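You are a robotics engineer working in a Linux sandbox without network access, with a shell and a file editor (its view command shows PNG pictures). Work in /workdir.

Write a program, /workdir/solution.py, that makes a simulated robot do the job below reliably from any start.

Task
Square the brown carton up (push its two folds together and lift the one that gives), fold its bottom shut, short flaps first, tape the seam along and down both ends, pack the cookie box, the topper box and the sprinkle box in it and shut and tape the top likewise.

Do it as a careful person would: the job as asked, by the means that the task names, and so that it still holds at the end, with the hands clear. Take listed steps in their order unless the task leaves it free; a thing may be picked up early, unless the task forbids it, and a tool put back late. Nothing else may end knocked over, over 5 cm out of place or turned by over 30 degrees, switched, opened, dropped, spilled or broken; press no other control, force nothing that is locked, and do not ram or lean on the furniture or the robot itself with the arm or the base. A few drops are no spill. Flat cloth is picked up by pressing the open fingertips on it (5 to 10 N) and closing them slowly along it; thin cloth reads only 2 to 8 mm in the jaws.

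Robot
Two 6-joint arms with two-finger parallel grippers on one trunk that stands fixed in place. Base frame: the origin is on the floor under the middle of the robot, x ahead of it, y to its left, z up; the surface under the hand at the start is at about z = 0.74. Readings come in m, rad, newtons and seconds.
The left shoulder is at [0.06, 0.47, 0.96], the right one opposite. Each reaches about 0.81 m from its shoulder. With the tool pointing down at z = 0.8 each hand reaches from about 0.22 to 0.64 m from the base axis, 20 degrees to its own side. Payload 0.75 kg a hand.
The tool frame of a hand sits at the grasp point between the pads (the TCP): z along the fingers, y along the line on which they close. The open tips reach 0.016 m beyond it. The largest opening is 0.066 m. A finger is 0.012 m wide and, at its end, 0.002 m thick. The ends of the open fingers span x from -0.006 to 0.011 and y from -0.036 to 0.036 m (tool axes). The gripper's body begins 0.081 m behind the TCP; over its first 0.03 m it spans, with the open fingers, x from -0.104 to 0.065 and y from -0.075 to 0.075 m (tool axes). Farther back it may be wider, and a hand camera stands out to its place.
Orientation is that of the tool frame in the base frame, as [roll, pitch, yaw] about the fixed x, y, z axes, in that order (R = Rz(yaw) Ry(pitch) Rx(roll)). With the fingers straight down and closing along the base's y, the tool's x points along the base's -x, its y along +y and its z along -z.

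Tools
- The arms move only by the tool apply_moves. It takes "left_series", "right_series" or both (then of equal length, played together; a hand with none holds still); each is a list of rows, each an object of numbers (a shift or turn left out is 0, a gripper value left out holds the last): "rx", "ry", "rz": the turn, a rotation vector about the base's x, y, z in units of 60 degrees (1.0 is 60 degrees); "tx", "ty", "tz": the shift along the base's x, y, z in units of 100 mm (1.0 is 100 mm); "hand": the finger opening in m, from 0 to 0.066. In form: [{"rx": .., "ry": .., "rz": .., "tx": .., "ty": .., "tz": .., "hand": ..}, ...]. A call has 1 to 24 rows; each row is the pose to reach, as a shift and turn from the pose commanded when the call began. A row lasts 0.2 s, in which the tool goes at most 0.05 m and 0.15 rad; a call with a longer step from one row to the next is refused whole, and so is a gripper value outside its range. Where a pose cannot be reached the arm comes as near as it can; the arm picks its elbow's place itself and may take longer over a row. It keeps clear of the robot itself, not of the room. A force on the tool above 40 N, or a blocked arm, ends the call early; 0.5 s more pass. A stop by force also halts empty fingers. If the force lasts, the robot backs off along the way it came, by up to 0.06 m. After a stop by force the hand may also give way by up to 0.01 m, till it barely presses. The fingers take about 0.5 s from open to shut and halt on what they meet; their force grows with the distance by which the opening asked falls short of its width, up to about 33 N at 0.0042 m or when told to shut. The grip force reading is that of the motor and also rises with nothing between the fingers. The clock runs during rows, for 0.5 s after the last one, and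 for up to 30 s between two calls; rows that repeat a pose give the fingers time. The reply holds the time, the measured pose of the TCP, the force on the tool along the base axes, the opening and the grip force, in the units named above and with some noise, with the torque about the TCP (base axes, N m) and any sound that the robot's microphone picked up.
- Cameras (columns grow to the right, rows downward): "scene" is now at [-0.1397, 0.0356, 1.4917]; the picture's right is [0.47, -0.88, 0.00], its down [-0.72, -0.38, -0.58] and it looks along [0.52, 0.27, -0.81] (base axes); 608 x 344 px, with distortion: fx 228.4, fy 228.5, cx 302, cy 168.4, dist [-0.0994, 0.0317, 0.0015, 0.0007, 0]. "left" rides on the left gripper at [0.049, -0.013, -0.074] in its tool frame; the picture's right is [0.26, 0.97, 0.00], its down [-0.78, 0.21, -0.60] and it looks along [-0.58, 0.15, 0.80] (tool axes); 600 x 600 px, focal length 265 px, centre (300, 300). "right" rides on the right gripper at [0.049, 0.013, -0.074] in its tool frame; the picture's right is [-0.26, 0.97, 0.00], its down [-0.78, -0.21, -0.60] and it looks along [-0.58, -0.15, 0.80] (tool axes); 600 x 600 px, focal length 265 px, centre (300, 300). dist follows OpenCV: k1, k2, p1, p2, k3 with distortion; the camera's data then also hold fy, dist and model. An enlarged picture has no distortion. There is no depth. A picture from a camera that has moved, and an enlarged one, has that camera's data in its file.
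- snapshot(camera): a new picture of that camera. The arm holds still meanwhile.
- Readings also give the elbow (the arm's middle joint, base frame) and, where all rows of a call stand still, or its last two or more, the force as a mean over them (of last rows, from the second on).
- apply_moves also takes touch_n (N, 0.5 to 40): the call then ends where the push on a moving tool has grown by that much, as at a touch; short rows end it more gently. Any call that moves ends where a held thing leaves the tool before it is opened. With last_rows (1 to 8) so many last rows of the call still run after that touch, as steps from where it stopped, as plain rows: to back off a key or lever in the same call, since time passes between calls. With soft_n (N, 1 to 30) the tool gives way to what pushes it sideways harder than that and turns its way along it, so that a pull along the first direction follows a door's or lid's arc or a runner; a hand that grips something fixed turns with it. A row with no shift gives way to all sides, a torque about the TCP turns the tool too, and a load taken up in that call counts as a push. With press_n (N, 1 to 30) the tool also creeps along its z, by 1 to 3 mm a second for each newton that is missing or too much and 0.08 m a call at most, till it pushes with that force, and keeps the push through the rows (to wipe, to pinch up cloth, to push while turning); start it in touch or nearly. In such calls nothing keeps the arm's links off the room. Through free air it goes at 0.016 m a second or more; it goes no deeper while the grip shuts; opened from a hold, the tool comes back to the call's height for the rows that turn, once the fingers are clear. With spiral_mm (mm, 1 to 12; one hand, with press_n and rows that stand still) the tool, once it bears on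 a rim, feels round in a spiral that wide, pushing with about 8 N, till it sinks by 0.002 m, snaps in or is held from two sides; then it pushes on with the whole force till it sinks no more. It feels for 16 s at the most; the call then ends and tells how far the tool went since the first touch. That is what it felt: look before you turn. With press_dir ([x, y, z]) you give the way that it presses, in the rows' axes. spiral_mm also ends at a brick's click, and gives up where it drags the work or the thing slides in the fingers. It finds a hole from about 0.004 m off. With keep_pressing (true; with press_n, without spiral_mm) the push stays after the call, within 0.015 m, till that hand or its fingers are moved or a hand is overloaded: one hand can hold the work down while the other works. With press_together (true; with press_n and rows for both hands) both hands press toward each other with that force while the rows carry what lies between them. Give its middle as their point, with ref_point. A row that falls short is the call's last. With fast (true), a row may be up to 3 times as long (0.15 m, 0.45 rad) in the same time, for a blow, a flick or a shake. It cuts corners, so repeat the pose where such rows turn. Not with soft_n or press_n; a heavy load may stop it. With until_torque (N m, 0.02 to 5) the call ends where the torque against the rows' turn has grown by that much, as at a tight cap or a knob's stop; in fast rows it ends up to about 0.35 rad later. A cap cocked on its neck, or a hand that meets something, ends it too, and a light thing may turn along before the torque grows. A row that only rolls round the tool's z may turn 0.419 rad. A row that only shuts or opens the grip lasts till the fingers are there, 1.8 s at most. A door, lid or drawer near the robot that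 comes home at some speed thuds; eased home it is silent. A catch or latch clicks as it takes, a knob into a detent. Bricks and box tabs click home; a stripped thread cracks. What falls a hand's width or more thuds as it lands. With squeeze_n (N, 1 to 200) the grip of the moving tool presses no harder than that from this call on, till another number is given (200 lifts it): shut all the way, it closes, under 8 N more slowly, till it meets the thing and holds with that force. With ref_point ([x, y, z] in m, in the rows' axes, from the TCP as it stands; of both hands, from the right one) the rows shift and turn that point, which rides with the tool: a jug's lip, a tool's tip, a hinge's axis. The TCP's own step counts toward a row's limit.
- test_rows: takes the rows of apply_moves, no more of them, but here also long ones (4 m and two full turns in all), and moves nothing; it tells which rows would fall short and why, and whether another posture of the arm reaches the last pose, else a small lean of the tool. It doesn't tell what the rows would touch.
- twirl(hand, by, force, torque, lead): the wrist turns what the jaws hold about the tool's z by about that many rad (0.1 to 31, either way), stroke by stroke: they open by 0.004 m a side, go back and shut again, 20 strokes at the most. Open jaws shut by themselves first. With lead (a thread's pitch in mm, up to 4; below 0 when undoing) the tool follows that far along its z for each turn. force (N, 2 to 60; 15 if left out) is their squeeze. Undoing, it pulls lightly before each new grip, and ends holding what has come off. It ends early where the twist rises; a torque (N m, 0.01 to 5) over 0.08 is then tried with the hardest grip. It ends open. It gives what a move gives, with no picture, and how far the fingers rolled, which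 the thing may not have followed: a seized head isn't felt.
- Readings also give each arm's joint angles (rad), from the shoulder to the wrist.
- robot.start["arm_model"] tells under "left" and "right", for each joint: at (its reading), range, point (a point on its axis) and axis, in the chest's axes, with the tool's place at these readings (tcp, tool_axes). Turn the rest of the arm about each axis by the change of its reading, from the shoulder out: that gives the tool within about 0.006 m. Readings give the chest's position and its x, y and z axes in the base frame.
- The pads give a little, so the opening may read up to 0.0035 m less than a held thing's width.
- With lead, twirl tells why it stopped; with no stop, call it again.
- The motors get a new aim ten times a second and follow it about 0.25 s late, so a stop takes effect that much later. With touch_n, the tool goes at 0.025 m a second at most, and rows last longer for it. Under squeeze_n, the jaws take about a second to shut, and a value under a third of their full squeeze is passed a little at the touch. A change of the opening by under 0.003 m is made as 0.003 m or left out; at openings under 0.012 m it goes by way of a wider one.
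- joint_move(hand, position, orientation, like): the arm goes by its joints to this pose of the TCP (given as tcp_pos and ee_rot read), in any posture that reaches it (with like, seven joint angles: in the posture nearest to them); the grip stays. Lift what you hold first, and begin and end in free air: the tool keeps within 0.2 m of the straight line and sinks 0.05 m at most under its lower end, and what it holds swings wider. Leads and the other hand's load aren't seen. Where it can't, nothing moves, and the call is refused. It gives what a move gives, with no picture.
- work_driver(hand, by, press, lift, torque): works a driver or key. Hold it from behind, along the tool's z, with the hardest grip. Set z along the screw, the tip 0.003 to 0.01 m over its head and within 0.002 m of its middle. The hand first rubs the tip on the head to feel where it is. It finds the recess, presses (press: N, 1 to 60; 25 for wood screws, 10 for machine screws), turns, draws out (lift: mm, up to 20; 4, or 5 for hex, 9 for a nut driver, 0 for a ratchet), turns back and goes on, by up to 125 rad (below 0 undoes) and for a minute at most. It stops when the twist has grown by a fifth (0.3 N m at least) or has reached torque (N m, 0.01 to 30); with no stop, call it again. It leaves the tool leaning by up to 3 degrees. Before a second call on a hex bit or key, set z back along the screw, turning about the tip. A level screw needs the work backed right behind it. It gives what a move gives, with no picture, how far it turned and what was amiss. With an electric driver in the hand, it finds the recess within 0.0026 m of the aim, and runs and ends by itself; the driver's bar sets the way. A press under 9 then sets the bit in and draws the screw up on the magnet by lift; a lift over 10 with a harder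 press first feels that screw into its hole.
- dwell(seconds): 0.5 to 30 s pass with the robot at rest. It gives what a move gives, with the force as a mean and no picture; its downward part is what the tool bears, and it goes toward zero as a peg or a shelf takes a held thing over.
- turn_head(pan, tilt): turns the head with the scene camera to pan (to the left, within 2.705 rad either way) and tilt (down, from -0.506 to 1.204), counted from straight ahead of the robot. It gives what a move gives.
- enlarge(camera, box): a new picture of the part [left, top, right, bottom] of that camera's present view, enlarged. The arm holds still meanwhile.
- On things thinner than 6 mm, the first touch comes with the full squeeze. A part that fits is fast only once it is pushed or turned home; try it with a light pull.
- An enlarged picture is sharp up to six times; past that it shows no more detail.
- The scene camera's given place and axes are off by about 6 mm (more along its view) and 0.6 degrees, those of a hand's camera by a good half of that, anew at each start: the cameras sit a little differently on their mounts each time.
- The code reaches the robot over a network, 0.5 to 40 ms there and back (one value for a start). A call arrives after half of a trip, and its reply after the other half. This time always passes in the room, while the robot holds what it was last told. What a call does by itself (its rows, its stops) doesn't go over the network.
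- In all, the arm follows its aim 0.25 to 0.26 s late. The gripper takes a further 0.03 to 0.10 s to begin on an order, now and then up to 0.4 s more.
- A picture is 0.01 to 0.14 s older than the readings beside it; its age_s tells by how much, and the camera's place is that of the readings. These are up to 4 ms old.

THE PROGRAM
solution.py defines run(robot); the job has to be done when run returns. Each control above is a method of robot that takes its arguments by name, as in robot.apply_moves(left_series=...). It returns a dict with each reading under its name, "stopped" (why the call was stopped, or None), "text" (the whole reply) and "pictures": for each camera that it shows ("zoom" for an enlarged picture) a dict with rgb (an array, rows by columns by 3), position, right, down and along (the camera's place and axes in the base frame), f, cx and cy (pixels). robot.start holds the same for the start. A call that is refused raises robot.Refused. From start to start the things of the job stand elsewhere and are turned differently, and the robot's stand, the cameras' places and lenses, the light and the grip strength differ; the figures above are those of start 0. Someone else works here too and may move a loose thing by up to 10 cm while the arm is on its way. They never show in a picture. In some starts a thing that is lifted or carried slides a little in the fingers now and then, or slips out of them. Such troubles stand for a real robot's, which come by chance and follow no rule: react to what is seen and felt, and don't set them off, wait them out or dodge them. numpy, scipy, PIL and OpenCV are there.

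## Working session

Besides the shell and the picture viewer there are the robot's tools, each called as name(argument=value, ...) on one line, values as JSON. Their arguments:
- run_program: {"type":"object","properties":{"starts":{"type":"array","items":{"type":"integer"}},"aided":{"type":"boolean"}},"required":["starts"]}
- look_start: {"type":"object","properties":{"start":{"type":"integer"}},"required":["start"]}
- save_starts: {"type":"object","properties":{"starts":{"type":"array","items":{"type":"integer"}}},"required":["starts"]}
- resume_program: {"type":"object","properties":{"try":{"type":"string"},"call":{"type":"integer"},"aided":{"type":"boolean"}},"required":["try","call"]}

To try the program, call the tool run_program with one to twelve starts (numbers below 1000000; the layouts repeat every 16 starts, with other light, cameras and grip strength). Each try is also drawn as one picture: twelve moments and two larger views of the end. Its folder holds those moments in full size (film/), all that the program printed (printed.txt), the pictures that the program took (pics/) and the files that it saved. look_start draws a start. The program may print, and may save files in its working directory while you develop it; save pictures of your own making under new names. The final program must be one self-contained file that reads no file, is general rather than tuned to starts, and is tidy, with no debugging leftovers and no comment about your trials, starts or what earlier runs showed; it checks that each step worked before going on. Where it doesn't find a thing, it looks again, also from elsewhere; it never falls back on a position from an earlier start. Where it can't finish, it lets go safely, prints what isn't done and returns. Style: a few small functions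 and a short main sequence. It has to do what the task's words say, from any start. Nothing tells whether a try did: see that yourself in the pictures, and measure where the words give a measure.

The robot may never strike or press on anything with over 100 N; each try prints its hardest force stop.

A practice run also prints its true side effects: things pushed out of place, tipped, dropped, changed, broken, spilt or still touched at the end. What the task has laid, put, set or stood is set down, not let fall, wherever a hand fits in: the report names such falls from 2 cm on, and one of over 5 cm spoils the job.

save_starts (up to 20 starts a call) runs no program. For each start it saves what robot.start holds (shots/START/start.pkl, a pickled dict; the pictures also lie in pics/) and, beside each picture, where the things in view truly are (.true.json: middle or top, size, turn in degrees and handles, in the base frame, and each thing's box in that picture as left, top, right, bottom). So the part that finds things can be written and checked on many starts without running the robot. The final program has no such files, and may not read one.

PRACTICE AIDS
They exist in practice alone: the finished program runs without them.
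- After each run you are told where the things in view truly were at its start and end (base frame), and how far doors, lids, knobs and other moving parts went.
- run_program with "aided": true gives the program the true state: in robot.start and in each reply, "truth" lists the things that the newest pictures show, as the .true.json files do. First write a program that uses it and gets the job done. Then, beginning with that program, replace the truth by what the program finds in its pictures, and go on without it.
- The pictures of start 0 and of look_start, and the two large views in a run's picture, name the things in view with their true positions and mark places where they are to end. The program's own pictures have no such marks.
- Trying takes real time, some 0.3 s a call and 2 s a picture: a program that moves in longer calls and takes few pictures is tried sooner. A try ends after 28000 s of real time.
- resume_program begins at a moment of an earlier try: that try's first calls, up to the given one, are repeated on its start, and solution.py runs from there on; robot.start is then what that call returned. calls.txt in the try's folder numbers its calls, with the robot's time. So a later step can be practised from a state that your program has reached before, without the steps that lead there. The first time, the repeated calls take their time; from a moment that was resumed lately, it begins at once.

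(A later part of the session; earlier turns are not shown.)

View /workdir/v/a.png

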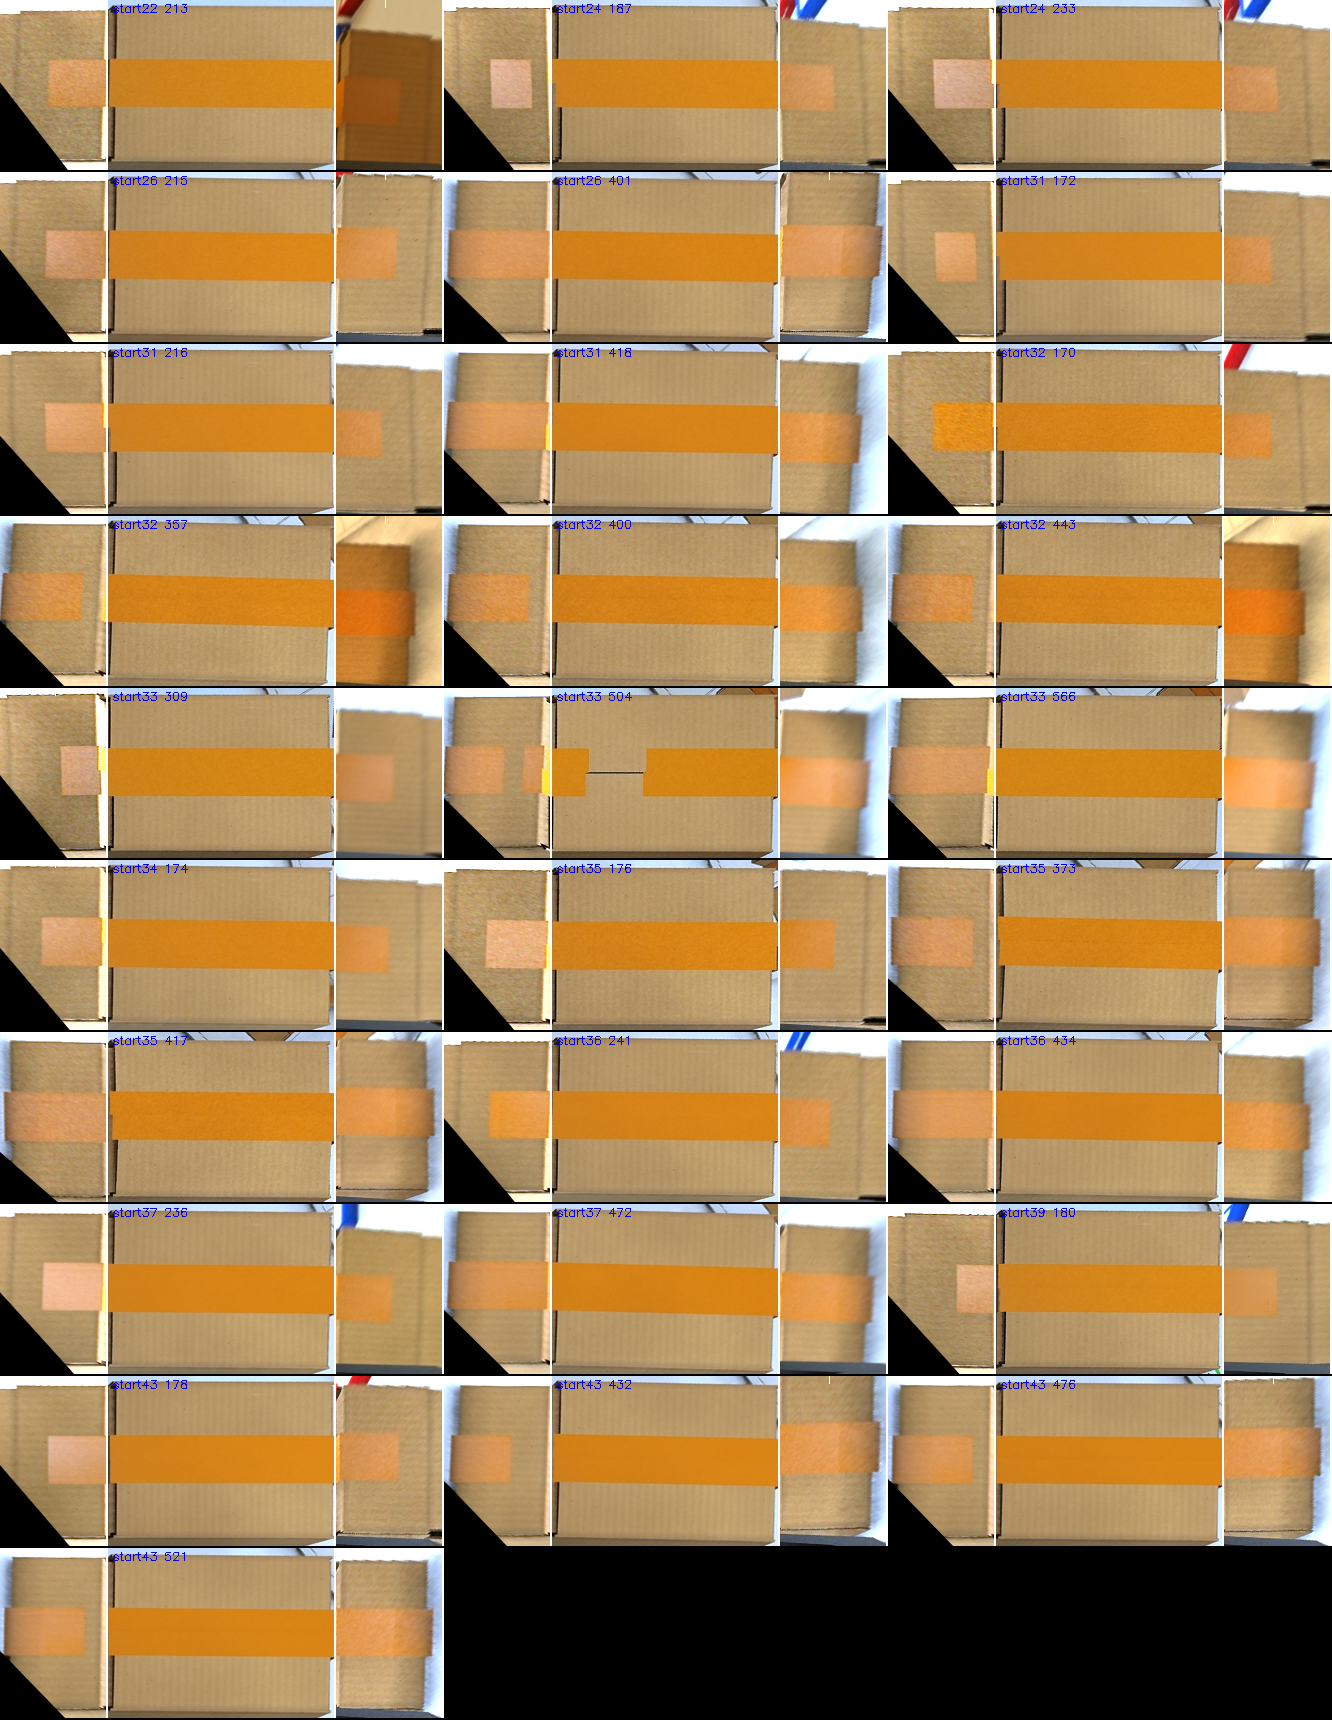

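```bash
cd /workdir; f(){ sed 's/ Tq/ T/; s/ w[0-9.]* c/ c/; s/ g\[.*//' | cut -c1-140; }; for s in 32 43 24 35 33; do echo "-- $s"; grep -h "felt top \[-90\|\] press \[-125\|\] roll \[-125\|\] cut" runs/062_start$s/log.txt | f | tail -n +$([ $s = 24 ] && echo 1 || echo 6) | head -$([ $s = 43 ] && echo 10 || echo 6); done
```

```text
-- 32
[332] felt top [-90 62 80] true[-84 5 63] cant[3 -1] lag[3 -4 -3] sh[-3 -1 5] T-0.16 c[2 5 0]1
[339] press [-125 37 80] true[-126 -9 29] cant[2 1] lag[-2 1 0] sh[-13 -7 -3] T0.65 c[2 5 0]1 rip
[340] roll [-125 20 80] true[-124 -9 19] cant[0 0] lag[-2 -4 -8] sh[-11 -7 -3] T0.50 c[2 5 0]1
[341] roll [-125 2 74] true[-124 -16 -8] cant[0 1] lag[-2 1 0] sh[-9 -7 -3] T0.64 c[2 5 0]1 rip, snap
[345] cut [-130 5 30] true[-131 -20 -6] cant[2 3] lag[3 3 1] sh[-5 -7 -3] T0.50 c[2 5 0]1
[373] felt top [-90 62 80] true[-84 10 78] cant[7 -1] lag[3 -4 -1] sh[0 0 18] T0.23 c[2 1 0]-1
-- 43
[404] felt top [-90 62 80] true[-90 1 63] cant[6 -1] lag[4 -6 -3] sh[-3 -12 0] T-0.06 c[6 5 0]1
[410] press [-125 37 80] true[-155 1 52] cant[5 -3] lag[0 -11 -29] sh[-38 -15 -15] T0.32 c[6 5 0]1
[413] roll [-125 20 80] true[-153 2 52] cant[5 -3] lag[-1 -11 -45] sh[-38 -15 -15] T0.45 c[6 5 0]1
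[414] roll [-125 2 74] true[-146 -1 33] cant[5 -3] lag[-8 -8 -45] sh[-37 -15 -15] T0.64 c[6 5 0]1
[420] cut [-130 5 30] true[-136 -8 10] cant[5 -3] lag[3 -1 -22] sh[-11 -15 -15] T0.31 c[6 5 0]1
[452] felt top [-90 62 80] true[-85 12 61] cant[6 -1] lag[2 -4 -3] sh[0 0 -1] T-0.11 c[5 1 0]0
[458] press [-125 37 80] true[-127 5 31] cant[2 -2] lag[-23 -6 -9] sh[-32 -8 -16] T0.40 c[6 1 0]0
[459] press [-125 37 80] true[-126 -7 20] cant[4 1] lag[-1 2 1] sh[-8 -8 -16] T0.53 c[6 1 0]0 rip
[460] roll [-125 20 80] true[-126 -9 9] cant[2 0] lag[-2 -4 -7] sh[-7 -8 -16] T0.44 c[6 1 0]0 rip
[461] roll [-125 2 74] true[-124 -19 -17] cant[0 1] lag[-3 2 -1] sh[-5 -8 -16] T0.59 c[6 1 0]0 snap, rip
-- 24
[161] felt top [-90 62 80] true[-75 2 59] cant[4 0] lag[2 0 -1] sh[7 2 -4] T-0.56 c[8 -2 0]-0
[169] press [-125 37 80] true[-124 -8 30] cant[0 0] lag[-3 -1 -1] sh[-9 1 1] T0.62 c[8 -2 0]-0
[170] roll [-125 20 80] true[-121 -9 4] cant[0 1] lag[-5 2 3] sh[-6 1 1] T0.63 c[8 -2 0]-0 rip
[171] roll [-125 2 80] true[-120 -9 -20] cant[0 1] lag[-4 2 3] sh[-1 1 1] T0.60 c[8 -2 0]-0
[175] cut [-130 5 30] true[-134 -4 -10] cant[3 1] lag[1 0 -3] sh[11 1 1] T0.50 c[9 -2 0]0
[207] felt top [-90 62 80] true[-87 4 57] cant[6 0] lag[1 1 -1] sh[0 0 -8] T-0.58 c[5 1 0]-0
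-- 35
[349] felt top [-90 62 80] true[-87 -1 65] cant[10 -1] lag[5 -4 -1] sh[-16 -18 3] T-0.29 c[-1 -8 0]-4 rip
[355] press [-125 37 80] true[-131 -1 29] cant[6 -1] lag[-26 -6 -2] sh[-55 -17 -8] T0.42 c[-1 -8 0]-4
[356] press [-125 37 80] true[-128 -12 19] cant[8 0] lag[-3 4 8] sh[-30 -17 -8] T0.59 c[-1 -8 0]-4 snap, rip
[357] roll [-125 20 80] true[-128 -8 11] cant[8 -1] lag[0 0 -2] sh[-27 -17 -8] T0.53 c[-1 -8 0]-4
[358] roll [-125 2 74] true[-128 -12 -13] cant[9 0] lag[0 4 3] sh[-27 -17 -8] T0.63 c[-1 -8 0]-4 rip, snap
[361] cut [-130 5 30] true[-144 -14 -22] cant[9 -1] lag[1 4 4] sh[-30 -17 -8] T0.48 c[0 -8 0]-3
-- 33
[297] cut [-130 5 30] true[-135 6 -10] cant[1 6] lag[1 3 3] sh[-7 26 0] T0.54 c[4 -3 0]1
[479] felt top [-90 62 80] true[-72 -14 60] cant[4 0] lag[2 -3 -3] sh[-8 -14 0] T-0.15 c[2 2 0]-0
[486] press [-125 37 80] true[-125 -21 14] cant[-2 2] lag[-1 1 1] sh[-27 3 -14] T0.66 c[2 2 0]-0
[487] roll [-125 20 80] true[-125 -24 0] cant[-4 1] lag[-3 -3 -6] sh[-26 3 -14] T0.60 c[2 2 0]-0
[488] roll [-125 2 74] true[-125 -36 -21] cant[-6 3] lag[-3 1 -5] sh[-23 3 -14] T0.63 c[3 2 0]-0
[492] cut [-130 5 30] true[-144 -17 -24] cant[3 4] lag[3 1 -3] sh[-22 3 -14] T0.47 c[3 2 0]-0
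```

```bash
cd /workdir; f(){ sed 's/ Tq/ T/; s/ w[0-9.]* c/ c/; s/ g\[.*//' | cut -c1-130; }; for s in 33 37 43; do echo "-- $s"; n=$(grep -n "does not stick" runs/062_start$s/log.txt | head -1 | cut -d: -f1); head -$n runs/062_start$s/log.txt | tail -28 | grep -v "^ *!!" | f | head -$([ $s = 33 ] && echo 18 || echo 11); done
```

```text
-- 33
[119] far top [119 102 -49] true[74 3 83] cant[2 0] lag[40 -5 -7] sh[-1 13 9] T-0.13 c[15 11 0]1 rip, rip
 see[124] roller err[-6 -1] -3 7 q0.68
[124] felt top [85 62 0] true[80 18 63] cant[-2 -7] lag[-2 1 -1] sh[-1 13 20] T0.10 c[15 11 0]1
[126] press [85 62 0] true[83 -20 63] cant[-2 -6] lag[-4 4 1] sh[3 -22 20] T0.31 c[14 11 0]1
[127] far edge [119 62 0] true[121 -23 55] cant[-2 -5] lag[-9 2 7] sh[3 -22 19] T0.02 c[14 12 0]1
[129] press [90 62 0] true[82 -18 63] cant[-1 -6] lag[1 1 0] sh[3 -22 19] T0.48 c[14 11 0]1
[130] roll [60 62 0] true[63 -21 62] cant[-2 -6] lag[-8 4 0] sh[3 -22 19] T0.14 c[14 12 0]1
[131] roll [30 62 0] true[34 -21 63] cant[-2 -6] lag[-9 4 0] sh[3 -22 19] T0.16 c[14 12 0]1
[132] roll [-3 62 0] true[2 -19 62] cant[-2 -6] lag[-9 4 0] sh[3 -22 19] T0.18 c[14 12 0]1 snap
 see[138] roller err[-5 -4] -0 6 q0.68
[138] felt top [85 62 0] true[81 -20 63] cant[-2 -6] lag[-2 2 -1] sh[3 -22 19] T0.17 c[14 12 0]1
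[140] press [85 62 0] true[85 -17 63] cant[-1 -5] lag[-5 2 1] sh[4 -17 19] T0.30 c[14 12 0]1
[141] far edge [119 62 0] true[121 -19 55] cant[-2 -4] lag[-8 1 6] sh[4 -17 19] T0.04 c[14 12 0]1
[143] press [90 62 0] true[85 -17 63] cant[-1 -5] lag[0 1 0] sh[4 -17 19] T0.31 c[14 12 0]1
[144] roll [60 62 0] true[63 -17 62] cant[-2 -5] lag[-8 4 0] sh[4 -17 19] T0.15 c[14 12 0]1
[145] roll [30 62 0] true[36 -16 62] cant[-2 -6] lag[-9 4 0] sh[4 -17 19] T0.19 c[14 12 0]1
[146] roll [-3 62 0] true[2 -17 62] cant[-2 -5] lag[-9 5 0] sh[4 -17 19] T0.18 c[14 12 0]1
 see[153] roller err[-5 -2] -3 6 q0.66
-- 37
[122] press [125 2 -52] true[126 -2 6] cant[-1 -1] lag[1 -1 -5] sh[2 1 4] T-0.79 c[-5 4 0]1
[123] roll [125 30 -52] true[125 -4 32] cant[-1 -1] lag[2 -1 -4] sh[1 1 4] T-0.79 c[-5 4 0]1 rip
[124] far top [119 102 -49] true[85 -4 106] cant[3 -1] lag[33 -8 -10] sh[-1 1 4] T-0.15 c[1 11 0]0 rip
 see[130] roller err[7 5] -2 3 q0.71
[130] felt top [85 62 0] true[88 -4 65] cant[0 -3] lag[-2 0 -2] sh[-1 1 5] T0.15 c[-1 11 0]0 rip
[132] press [85 62 0] true[84 -20 63] cant[0 -1] lag[-3 2 2] sh[-5 -10 5] T0.37 c[-1 11 0]0
[133] far edge [119 62 0] true[122 -22 51] cant[0 0] lag[-7 4 12] sh[-5 -10 3] T0.06 c[-1 11 0]0
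[135] press [90 62 0] true[87 -21 63] cant[0 -1] lag[-1 1 0] sh[-5 -10 3] T0.32 c[-1 11 0]0
[136] roll [60 62 0] true[66 -21 63] cant[-1 -1] lag[-9 3 1] sh[-5 -10 3] T0.14 c[-1 11 0]0
[137] roll [30 62 0] true[36 -22 63] cant[-1 -1] lag[-10 4 0] sh[-5 -10 3] T0.14 c[-1 11 0]0
[138] roll [-3 62 0] true[4 -21 63] cant[-1 -1] lag[-10 2 0] sh[-5 -10 3] T0.14 c[-1 11 0]0
-- 43
 see[320] roller err[-3 -4] -2 4 q0.67
[320] felt top [85 62 0] true[86 10 66] cant[-1 -3] lag[1 -1 -3] sh[-6 3 10] T0.15 c[6 7 0]2
[322] press [85 62 0] true[89 -10 65] cant[-2 -3] lag[-3 2 2] sh[-4 -15 10] T0.44 c[6 7 0]2
[323] far edge [119 62 0] true[125 -16 52] cant[-2 -1] lag[-3 5 12] sh[-4 -15 9] T0.08 c[6 7 0]2 rip
[325] press [90 62 0] true[90 -12 64] cant[-2 -2] lag[1 0 0] sh[-4 -15 9] T0.39 c[6 7 0]2 rip
[326] roll [60 62 0] true[72 -17 64] cant[-2 -1] lag[-11 5 1] sh[-4 -15 9] T0.17 c[6 7 0]2
[327] roll [30 62 0] true[44 -16 64] cant[-2 -1] lag[-11 4 0] sh[-4 -15 8] T0.22 c[6 7 0]2
[328] roll [-3 62 0] true[10 -16 64] cant[-2 -1] lag[-11 3 0] sh[-4 -15 8] T0.14 c[6 7 0]2
 see[332] roller err[18 5] -1 2 q0.69
[332] felt top [85 62 0] true[89 -11 82] cant[-2 -2] lag[-3 -2 -1] sh[-4 -15 26] T0.14 c[6 7 0]2
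[334] press [85 62 0] true[65 -29 65] cant[-2 1] lag[-2 9 18] sh[-26 -20 26] T0.15 c[6 7 0]2
```

```bash
cd /workdir; sed -n '/^\[404\] felt/,/^\[420\] cut/p' runs/062_start43/log.txt | grep "??\|!!" | cut -c1-210 | head -7; echo; for s in 26 31 32 33 35 36 37; do sed -n '/== tape2/,$p' runs/062_start$s/log.txt | grep "?? .*right\|out of reach" | cut -c1-100 | sed 's/  */ /g' | head -4 | sed "s/^/$s/"; done; echo; grep -h "out of reach" runs/062_start{22,24,34}/log.txt | sed 's/None .*can.: //' | cut -c1-130 | awk 'NR%3==1'
```

```text
  !! 409 None {'right hand out of reach, approached as far as the arm can': "row 2 (row 2: the arm would meet the robot's body; short by 0.012 m and 0.017 rad)"}
  !! 410 None {'right hand out of reach, approached as far as the arm can': "row 2 (row 2: the arm would meet the robot's body; short by 0.006 m and 0.035 rad)"}
  !! 411 None {'right hand out of reach, approached as far as the arm can': "row 1 (row 1: the arm would meet the robot's body; short by 0.005 m and 0.017 rad)"}
  !! 412 None {'right hand out of reach, approached as far as the arm can': "row 1 (row 1: the arm would meet the robot's body; short by 0.004 m and 0.017 rad)"}
  !! 413 None {'right hand out of reach, approached as far as the arm can': "row 1 (row 1: the arm would meet the robot's body; short by 0.012 m and 0.017 rad)"}

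31 ?? 417 right wrist 0.587 [ 0.595 -0.26 0.88 ]
32 ?? 356 right wrist 0.593 [ 0.602 -0.26 0.88 ]
32 ?? 399 right wrist 0.590 [ 0.598 -0.26 0.88 ]
32 ?? 442 right wrist 0.590 [ 0.598 -0.26 0.88 ]
35 ?? 304 right limit [ 0.487 0.155 2. -3.037 -0.898 0.775] [ 0.383 -0.281 0.883]
37 !! 410 None {'right hand out of reach, approached as far as the arm can': "row 5 (row 5: the arm w
37 !! 413 None {'right hand out of reach, approached as far as the arm can': "row 1 (row 1: the arm w
37 !! 448 None {'right hand out of reach, approached as far as the arm can': "row 5 (row 5: the arm w
37 !! 451 None {'right hand out of reach, approached as far as the arm can': "row 1 (row 1: the arm w

  !! 212 'row 14 (row 14: the arm is stretched; short by 0.004 m and 0.017 rad)'}
  !! 335 'row 1 (row 1: the arm is stretched; short by 0.03 m and 0.017 rad)'}
  !! 340 'row 1 (row 1: the arm is stretched; short by 0.005 m and 0.035 rad)'}
  !! 323 'row 1 (row 1: the arm is stretched; short by 0.02 m and 0.052 rad)'}
  !! 331 'row 1 (row 1: the arm is stretched; short by 0.02 m and 0.07 rad)'}
  !! 190 'row 1 (row 1: joint 2, 4 at its end (1 is at the shoulder); short by 0.05 m and 0.017 rad)'}
  !! 203 'row 1 (row 1: joint 2, 4 at its end (1 is at the shoulder); short by 0.049 m and 0.0 rad)'}
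```

```bash
cd /workdir; sed -n '/== gun /,$p' runs/062_start34/log.txt | cut -c1-150 | head -12; echo; sed -n '/== upright/,$p' runs/062_start39/log.txt | sed 's/ Bb9.* c=/ c=/' | cut -c1-150 | head -16; echo; grep -h "edge: \|opened 35" runs/062_start36/log.txt | sed 's/Bw[0-9]* //;s/c=.*t90//' | cut -c1-120;  grep -h "splayed" runs/062_start*/log.txt | sed 's/.*Bt\(-[0-9]*\).*ft\(-[0-9]*\).*c=/\1 \2 /' | cut -c1-80
```

```text
== gun call 175 t=308 rt=810
 see[176] gun [659 -122]-31 q0.14 err[117 -40]149.2
 see[176] gun [473 -8]250 q0.30 err[303 -154]69.8
 see[177] gun [633 -110]-32 q0.25 err[143 -52]148.4
 see[177] gun [450 -48]342 q0.19 err[326 -114]162.2
 see[178] gun@right [583 -204]21 q0.00 err[193 42]-159.4
 see[178] gun@right [583 -204]21 q0.00 err[193 42]-159.4
 see[179] gun@left [449 -282]9 q0.00 err[327 120]-171.3
 see[179] gun@left [697 -78]51 q0.47 err[79 -84]-128.6
 see[184] gun@scene [627 -111]-27 q0.25 err[149 -51]152.8
 see[184] gun@scene [766 -167]175 q0.77 err[10 5]-4.9
  ?? 187 right wrist 0.839 [ 0.813 -0.147  0.883]

== upright call 194 t=340 rt=883
 see[195] carton on end [422 -14] -23 skew-0 fl0,0 q0.91 err[-4 3]2.1
[195 340s] on end: Bt1 fb90 lt1 lw90 c=[426 -17 854] y-25 t90 
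[198 364s] pinched: c=[427 -19 854] y-24 t90 r[0 0 0]w2 
[199 368s] swung: c=[380 9 806] y-19 t3 r[0 2 0]w2 
 see[204] carton upright [372 18] -19 skew0 fl2,-0 q0.98 err[-8 6]0.3
[204 374s] upright: Bt1 Bw90 rt1 c=[380 12 791] y-19 t0 
== splay call 204 t=374 rt=963
 see[205] carton upright [371 19] -19 skew0 fl3,-1 q0.98 err[-9 7]0.3
[205 374s] upright: Bt1 Bw90 rt1 c=[380 12 791] y-19 t0 
[207 383s] inside: c=[380 12 791] y-19 t0 l[3 2 -1]w0 r[1 1 1]w0 
[208 388s] splayed: c=[356 -43 810] y-20 t17 l[1 -4 6]w0 r[4 2 6]w0 
 see[211] carton upright [347 -66] -23 skew-0 fl-44,-14 q0.87 err[-8 1]0.1
[211 393s] upright: ft-17 lt3 lw90 rt1 c=[355 -67 791] y-23 t0 spr[220 10 -33] 
Trouble: a long flap does not stay out
[211 393s] trouble: ft-17 lt3 lw90 rt1 c=[355 -67 791] y-23 t0 

[51 76s] edge: lw2  l[1 4 -3]w0 r[-3 -4 -2]w0 up 5.9 6.8 out -3.5 -3.6
[52 79s] opened 35: lw2  l[-3 -2 -3]w0 r[-16 15 0]w0 spread 16.3
[62 94s] edge: lw2  l[-2 1 -1]w0 r[-2 -7 -1]w0 up 7.7 7.2 out -0.7 -6.6
[63 97s] opened 35: lw2  l[-5 -4 -1]w0 r[-13 11 -4]w0 spread 15.5
[73 113s] edge: lw2  l[11 29 -6]w0 r[14 -38 -10]w0 up 10.3 5.5 out -29.0 -38.0
[74 117s] opened 35: lw2  l[4 19 -4]w0 r[10 -20 -6]w0 spread -38.8
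[89 140s] edge: lw2  l[-3 2 0]w0 r[-2 -5 -2]w0 up 5.4 6.4 out -1.7 -5.4
[90 143s] opened 35: lw37  l[-5 -1 0]w0 r[-3 -4 -4]w0 spread -2.4
-92 -92 [391 15 790] y-19 t0 l[2 3 -1]w0 r[3 -2 -1]w0 
-91 -90 [391 20 790] y-18 t0 l[4 5 -1]w0 r[2 -2 0]w0 
-90 -92 [351 20 790] y-18 t0 l[2 1 -1]w0 r[0 -3 -1]w0 
-92 -90 [365 8 790] y-20 t0 l[5 5 0]w0 r[0 -3 -2]w0 
-90 -92 [366 10 790] y-20 t0 l[3 4 0]w0 r[2 -5 -1]w0 
-93 -91 [376 20 790] y-19 t0 l[4 6 -1]w0 r[2 -3 -1]w0 
-92 -90 [364 7 790] y-20 t0 l[3 1 3]w0 r[2 -3 -2]w0 
-90 -88 [364 20 790] y-17 t0 l[5 5 0]w0 r[2 1 -1]w0 
-90 -90 [355 15 790] y-18 t0 l[3 2 0]w0 r[1 -1 -1]w0 
-39 -18 [356 -43 810] y-20 t17 l[1 -4 6]w0 r[4 2 6]w0 
-39 -16 [349 -40 812] y-20 t19 l[2 -1 7]w0 r[6 3 8]w0 
-40 -16 [323 -114 813] y-21 t20 l[3 -2 5]w0 r[3 1 3]w0 
-40 -16 [344 -37 812] y-19 t20 l[3 -1 7]w0 r[5 3 6]w0 
-91 -88 [363 11 790] y-19 t0 l[0 2 1]w0 r[3 -5 -2]w0 
```

```bash
cd /workdir; wc -l src/*.py; cat src/a_core.py
```

```text
  308 src/a_core.py
   21 src/b_things.py
  417 src/c_see.py
  398 src/d_steps.py
  251 src/e_tape.py
  191 src/f_top.py
   59 src/g_main.py
 1645 total
"""Square up a flat carton, shut and tape its bottom, pack three boxes in it, shut and tape its top."""
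import re
from collections import namedtuple
from itertools import chain, product

import cv2
import numpy as np
from scipy.optimize import least_squares
from scipy.spatial.transform import Rotation

X, Y, Z = np.eye(3)
SIDE = {'left': 1, 'right': -1}
TABLE = 0.74


class Trouble(Exception):
    """A step did not go as it should."""


# ---------------------------------------------------------------- geometry (m, degrees)

def vec(*values):
    return np.array(values, float)


def unit(v):
    return v / np.linalg.norm(v)


def sin(degrees):
    return np.sin(np.radians(degrees))


def cos(degrees):
    return np.cos(np.radians(degrees))


def heading(v):
    return np.degrees(np.arctan2(v[1], v[0]))


def wrap(degrees, period=360):
    return (degrees + period / 2) % period - period / 2


def turn(rotvec):
    return cv2.Rodrigues(np.asarray(rotvec, float))[0]


def rot(axis, degrees):
    return turn(axis * np.radians(degrees))


def rotvec(R):
    return Rotation.from_matrix(R).as_rotvec()


class Spot:
    """An upright frame: a centre and a turn about the vertical."""

    def __init__(self, centre, yaw):
        self.c, self.yaw, self.R = np.array(centre, float), yaw, rot(Z, yaw)

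    def at(self, x, y, z=0.0):
        return self.c + self.R @ vec(x, y, z)

    def toward(self, other, share):
        return Spot(self.c + share * (other.c - self.c), self.yaw + share * wrap(other.yaw - self.yaw))

    def near(self, other, distance, degrees):
        return np.linalg.norm((other.c - self.c)[:2]) < distance and abs(wrap(other.yaw - self.yaw)) < degrees


# ---------------------------------------------------------------- the arms

SHOULDER = {hand: vec(0.06, 0.47 * side, 0.96) for hand, side in SIDE.items()}
UPPER_ARM, FOREARM, WRIST, CRANK = 0.3059, 0.3, 0.1997, 0.1974
JOINT_RANGE = np.array([[-3.054, 3.054], [-1.815, 1.2217], [0.035, 3.107],
                        [-3.054, 3.054], [-1.8326, 2.199], [-3.054, 3.054]])
STIFFNESS = vec(90, 300, 250, 40, 70, 20)       # N m per rad
DOWN = np.diag([-1.0, 1.0, -1.0])
FINGERTIP = 0.016
OPEN = 0.066

# A tool pose to reach, with the finger opening and the force and torque that the tool is to exert there.
Way = namedtuple('Way', 'p R gap load', defaults=(None, np.zeros(6)))


def forward(hand, q):
    """Tool position, tool axes and Jacobian at the joint angles q."""
    spin, upper = -SIDE[hand] * Z, UPPER_ARM * vec(np.sin(CRANK), 0, np.cos(CRANK))
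    links = ((spin, 0 * Z), (Y, upper), (Y, FOREARM * Z), (spin, 0 * Z), (Y, 0 * Z), (spin, WRIST * Z))
    p, R, joints = SHOULDER[hand], np.eye(3), []
    for angle, (axis, link) in zip(q, links):
        joints.append((p, R @ axis))
        R = R @ turn(axis * angle)
        p = p + R @ link
    points, axes = map(np.array, zip(*joints))
    return p, R, np.hstack([np.cross(axes, p - points), axes]).T


def inverse(hand, p, R):
    """Joint angles for a tool pose: with the wrist bent down, and with it bent the other way."""
    s, wrist = -SIDE[hand], p - WRIST * R[:, 2] - SHOULDER[hand]
    d = min(np.linalg.norm(wrist), UPPER_ARM + FOREARM - 1e-4)
    waist, slope = np.arctan2(wrist[1], wrist[0]), np.arctan2(np.hypot(*wrist[:2]), wrist[2])
    upper = slope - np.arccos((UPPER_ARM ** 2 + d * d - FOREARM ** 2) / (2 * UPPER_ARM * d)) - CRANK
    fore = slope + np.arccos((FOREARM ** 2 + d * d - UPPER_ARM ** 2) / (2 * FOREARM * d))
    M = (turn(waist * Z) @ turn(fore * Y)).T @ R
    twist, bend, roll = np.arctan2(M[1, 2], M[0, 2]), np.arccos(np.clip(M[2, 2], -1, 1)), np.arctan2(M[2, 1], -M[2, 0])
    arm = [s * waist, upper, fore - upper]
    return (vec(*arm, s * twist, bend, s * roll),
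            vec(*arm, s * (twist - np.pi * np.sign(twist)), -bend, s * (roll - np.pi * np.sign(roll))))


def sag_and_friction(q):
    """How far each joint rests off its aim by the arm's weight, and how far it trails by friction."""
    fore = q[1] + q[2]
    tool = np.sin(fore) * np.cos(q[4]) + np.cos(fore) * np.sin(q[4]) * np.cos(q[3])
    sag = vec(0, 0.0162 * np.sin(q[1] + CRANK) + 0.0118 * np.sin(fore) + 0.002 * tool,
              0.0072 * np.sin(fore) + 0.0156 * tool, 0, 0, 0)
    return sag, vec(0.0037, 0, 0.0059, 0.0031, 0.0032, 0.009) + 0.63 * np.abs(sag)


def wrench(force, arm):
    return np.concatenate([force, np.cross(arm, force)])


def tip(point, R, gap=None, push=0 * Z):
    """The way that puts the fingertips on a point, pushing with a force."""
    reach = FINGERTIP * R[:, 2]
    return Way(point - reach, R, gap, wrench(push, reach))


def moved(way, shift, gap=None):
    """The same way shifted, without its load."""
    return Way(way.p + shift, way.R, way.gap if gap is None else gap)


def between(a, b, share):
    return Way(a.p + share * (b.p - a.p), turn(share * rotvec(b.R @ a.R.T)) @ a.R, b.gap,
               a.load + share * (b.load - a.load))


def radius(hand, point):
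    return np.linalg.norm((point - SHOULDER[hand][:2]) if len(point) == 2 else (point - SHOULDER[hand])[:2])


def outward(hand, point):
    """Tool axes that point down with the camera on the shoulder's side."""
    return rot(Z, heading(point - SHOULDER[hand])) @ DOWN


class Arm:
    """What one arm was told. Its aim leads the wanted pose by sag, friction and the load."""

    def __init__(self, hand, reading):
        self.hand, self.reading, self.offset = hand, reading, np.zeros(6)      # offset: true less read joint angles
        self.reset()

    def joints(self):
        return np.delete(self.reading[self.hand + '_joint angles'], 2)

    def as_read(self):
        R = Rotation.from_euler('xyz', self.reading[self.hand + '_ee_rot']).as_matrix()
        return Way(vec(*self.reading[self.hand + '_tcp_pos']), R)

    def pose(self):
        read = self.as_read()
        (p, R, _), (true_p, true_R, _) = (forward(self.hand, self.joints() + k * self.offset) for k in (0, 1))
        return Way(read.p + true_p - p, true_R @ R.T @ read.R)

    def fingertip(self):
        now = self.pose()
        return now.p + FINGERTIP * now.R[:, 2]

    def gap(self):
        return self.reading[self.hand + '_grip_width']

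    def lag(self):
        return self.want.p - self.pose().p

    def reset(self):
        self.want, self.aim = self.pose(), self.as_read()
        self.q, self.sense = self.joints() + self.offset, np.zeros(6)

    def lead(self, way, q=None):
        if q is None:
            q = min(inverse(self.hand, way.p, way.R), key=lambda other: np.abs(other - self.q).sum())
        self.sense, self.q = np.clip(self.sense + (q - self.q) / 0.003, -1, 1), q
        sag, friction = sag_and_friction(q)
        give = forward(self.hand, q)[2].T @ way.load / STIFFNESS
        return Way(*forward(self.hand, q - self.offset - sag + friction * self.sense + give)[:2])

    def rows(self, ways):
        """Rows for apply_moves through closely spaced ways."""
        start, rows, self.aims = self.aim, [], []
        for way in ways:
            goal = self.lead(way)
            shift, twist = goal.p - self.aim.p, rotvec(goal.R @ self.aim.R.T)
            self.aim = Way(self.aim.p + shift * min(1, 0.0495 / (np.linalg.norm(shift) + 1e-9)),
                           turn(twist * min(1, 0.148 / (np.linalg.norm(twist) + 1e-9))) @ self.aim.R)
            self.aims.append(self.aim)
            values = [*(self.aim.p - start.p) * 10, *rotvec(self.aim.R @ start.R.T) / np.radians(60)]
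            rows.append(dict(zip(('tx', 'ty', 'tz', 'rx', 'ry', 'rz'), map(float, values))))
            if way.gap is not None:
                rows[-1]['hand'] = float(way.gap)
        self.want = ways[-1]
        return rows

    def learn(self):
        """After a move through free air, take most of the remaining error into the next aims."""
        now = self.pose()
        self.aim = Way(self.aim.p - 0.6 * self.lag(), turn(0.4 * rotvec(now.R @ self.want.R.T)) @ self.aim.R)


class Bench:
    """The robot and what it knows about the table."""

    def __init__(self, robot):
        self.robot, self.heard, self.tries = robot, '', 0
        self.at, self.mount = {}, {camera: np.zeros(6) for camera in ('scene', *SIDE)}
        self.splay = 0              # how far the long top flaps stand outwards
        self.holding = False        # whether the left hand holds the flaps shut
        self.put_down = None        # how to put down what a hand carries
        self.arm = {hand: Arm(hand, robot.start) for hand in SIDE}

    def call(self, tool, **arguments):
        reply = getattr(self.robot, tool)(**arguments)
        if 'left_tcp_pos' in reply:
            self.heard += str(reply.get('heard') or '')
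            for arm in self.arm.values():
                arm.reading = reply
        if reply['stopped']:
            for arm in self.arm.values():
                arm.reset()
            raise Trouble(reply['stopped'])
        return reply

    def play(self, steps, **options):
        """Play closely spaced ways for each hand named. A row that falls short ends a call, and the rest then follows."""
        while count := min(24, len(next(iter(steps.values())))):
            reply = self.call('apply_moves', **options,
                              **{hand + '_series': self.arm[hand].rows(line[:count]) for hand, line in steps.items()})
            short = re.findall(r'row (\d+): .*?short by ([0-9.]+) m', ' '.join(str(reply[key]) for key in reply if 'out of reach' in key))
            if short:
                count = max(int(row) for row, _ in short)
                for hand in steps:
                    self.arm[hand].aim, self.arm[hand].want = self.arm[hand].aims[count - 1], steps[hand][count - 1]
                if max(float(distance) for _, distance in short) > 0.015:
                    raise Trouble('a hand does not reach its place')
            steps = {hand: line[count:] for hand, line in steps.items()}

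    def move(self, ways, speed=0.2, hold=0, touching=False):
        """Play one list of ways for each hand named, in step with one another."""
        steps = {hand: [self.arm[hand].want] for hand in ways}
        for goals in zip(*ways.values()):
            legs = [(steps[hand][-1], goal) for hand, goal in zip(ways, goals)]
            count = max(max(np.linalg.norm(b.p - a.p) / (0.2 * speed), np.linalg.norm(rotvec(b.R @ a.R.T)) / 0.125,
                            np.linalg.norm((b.load - a.load)[:3]) / 4) for a, b in legs)
            count = max(1, int(np.ceil(count - 1e-6)))
            for hand, (a, b) in zip(ways, legs):
                steps[hand] += [between(a, b, (k + 1) / count) for k in range(count)]
        self.heard = ''
        self.play({hand: line[1:] + line[-1:] * hold for hand, line in steps.items()})
        if not touching:
            for hand in ways:
                self.arm[hand].learn()

    def go(self, hand, *ways, **how):
        self.move({hand: ways}, **how)

    def expect_near(self, distance, trouble, *hands):
        if any(np.linalg.norm(self.arm[hand].lag()) > distance for hand in hands or SIDE):
            raise Trouble(trouble)

    def both(self, ways_of, **how):
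        self.move({hand: ways_of(hand) for hand in SIDE}, **how)

    def braced(self, hand, *ways, **how):
        """Move one hand while the other, where it is, takes up the level part of the push."""
        other = min(SIDE, key=hand.__eq__)
        still = self.arm[other].want
        self.move({hand: ways, other: [still._replace(load=vec(*-way.load[:2], *still.load[2:])) for way in ways]},
                  touching=True, **how)

    def grip(self, hand, gap, squeeze=200):
        self.play({hand: [self.arm[hand].want._replace(gap=gap)] * 3}, squeeze_n=squeeze)

    def jump(self, hand, way, wrist_up=False):
        """Go by the joints, which may change the way that the wrist is bent."""
        arm = self.arm[hand]
        q = inverse(hand, way.p, way.R)[wrist_up]
        arm.want, arm.aim = way, arm.lead(way, q)
        self.call('joint_move', hand=hand, position=arm.aim.p.tolist(), like=np.insert(q, 2, 0).tolist(),
                  orientation=Rotation.from_matrix(arm.aim.R).as_euler('xyz').tolist())

    def lift(self, height, *hands):
        self.move({hand: [moved(self.arm[hand].want, height * Z)] for hand in hands or SIDE})

    def park(self, *hands):
        """Take hands that are clear of the work out of the scene camera's view."""
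        ways = {hand: [Way(vec(0.3, 0.4 * SIDE[hand], 1.04), DOWN)] for hand in hands or SIDE}
        for hand in list(ways):
            if self.arm[hand].q[4] < 0 or abs(self.arm[hand].q[3]) > 1.7:
                self.jump(hand, *ways.pop(hand))
        if ways:
            self.move(ways)
```

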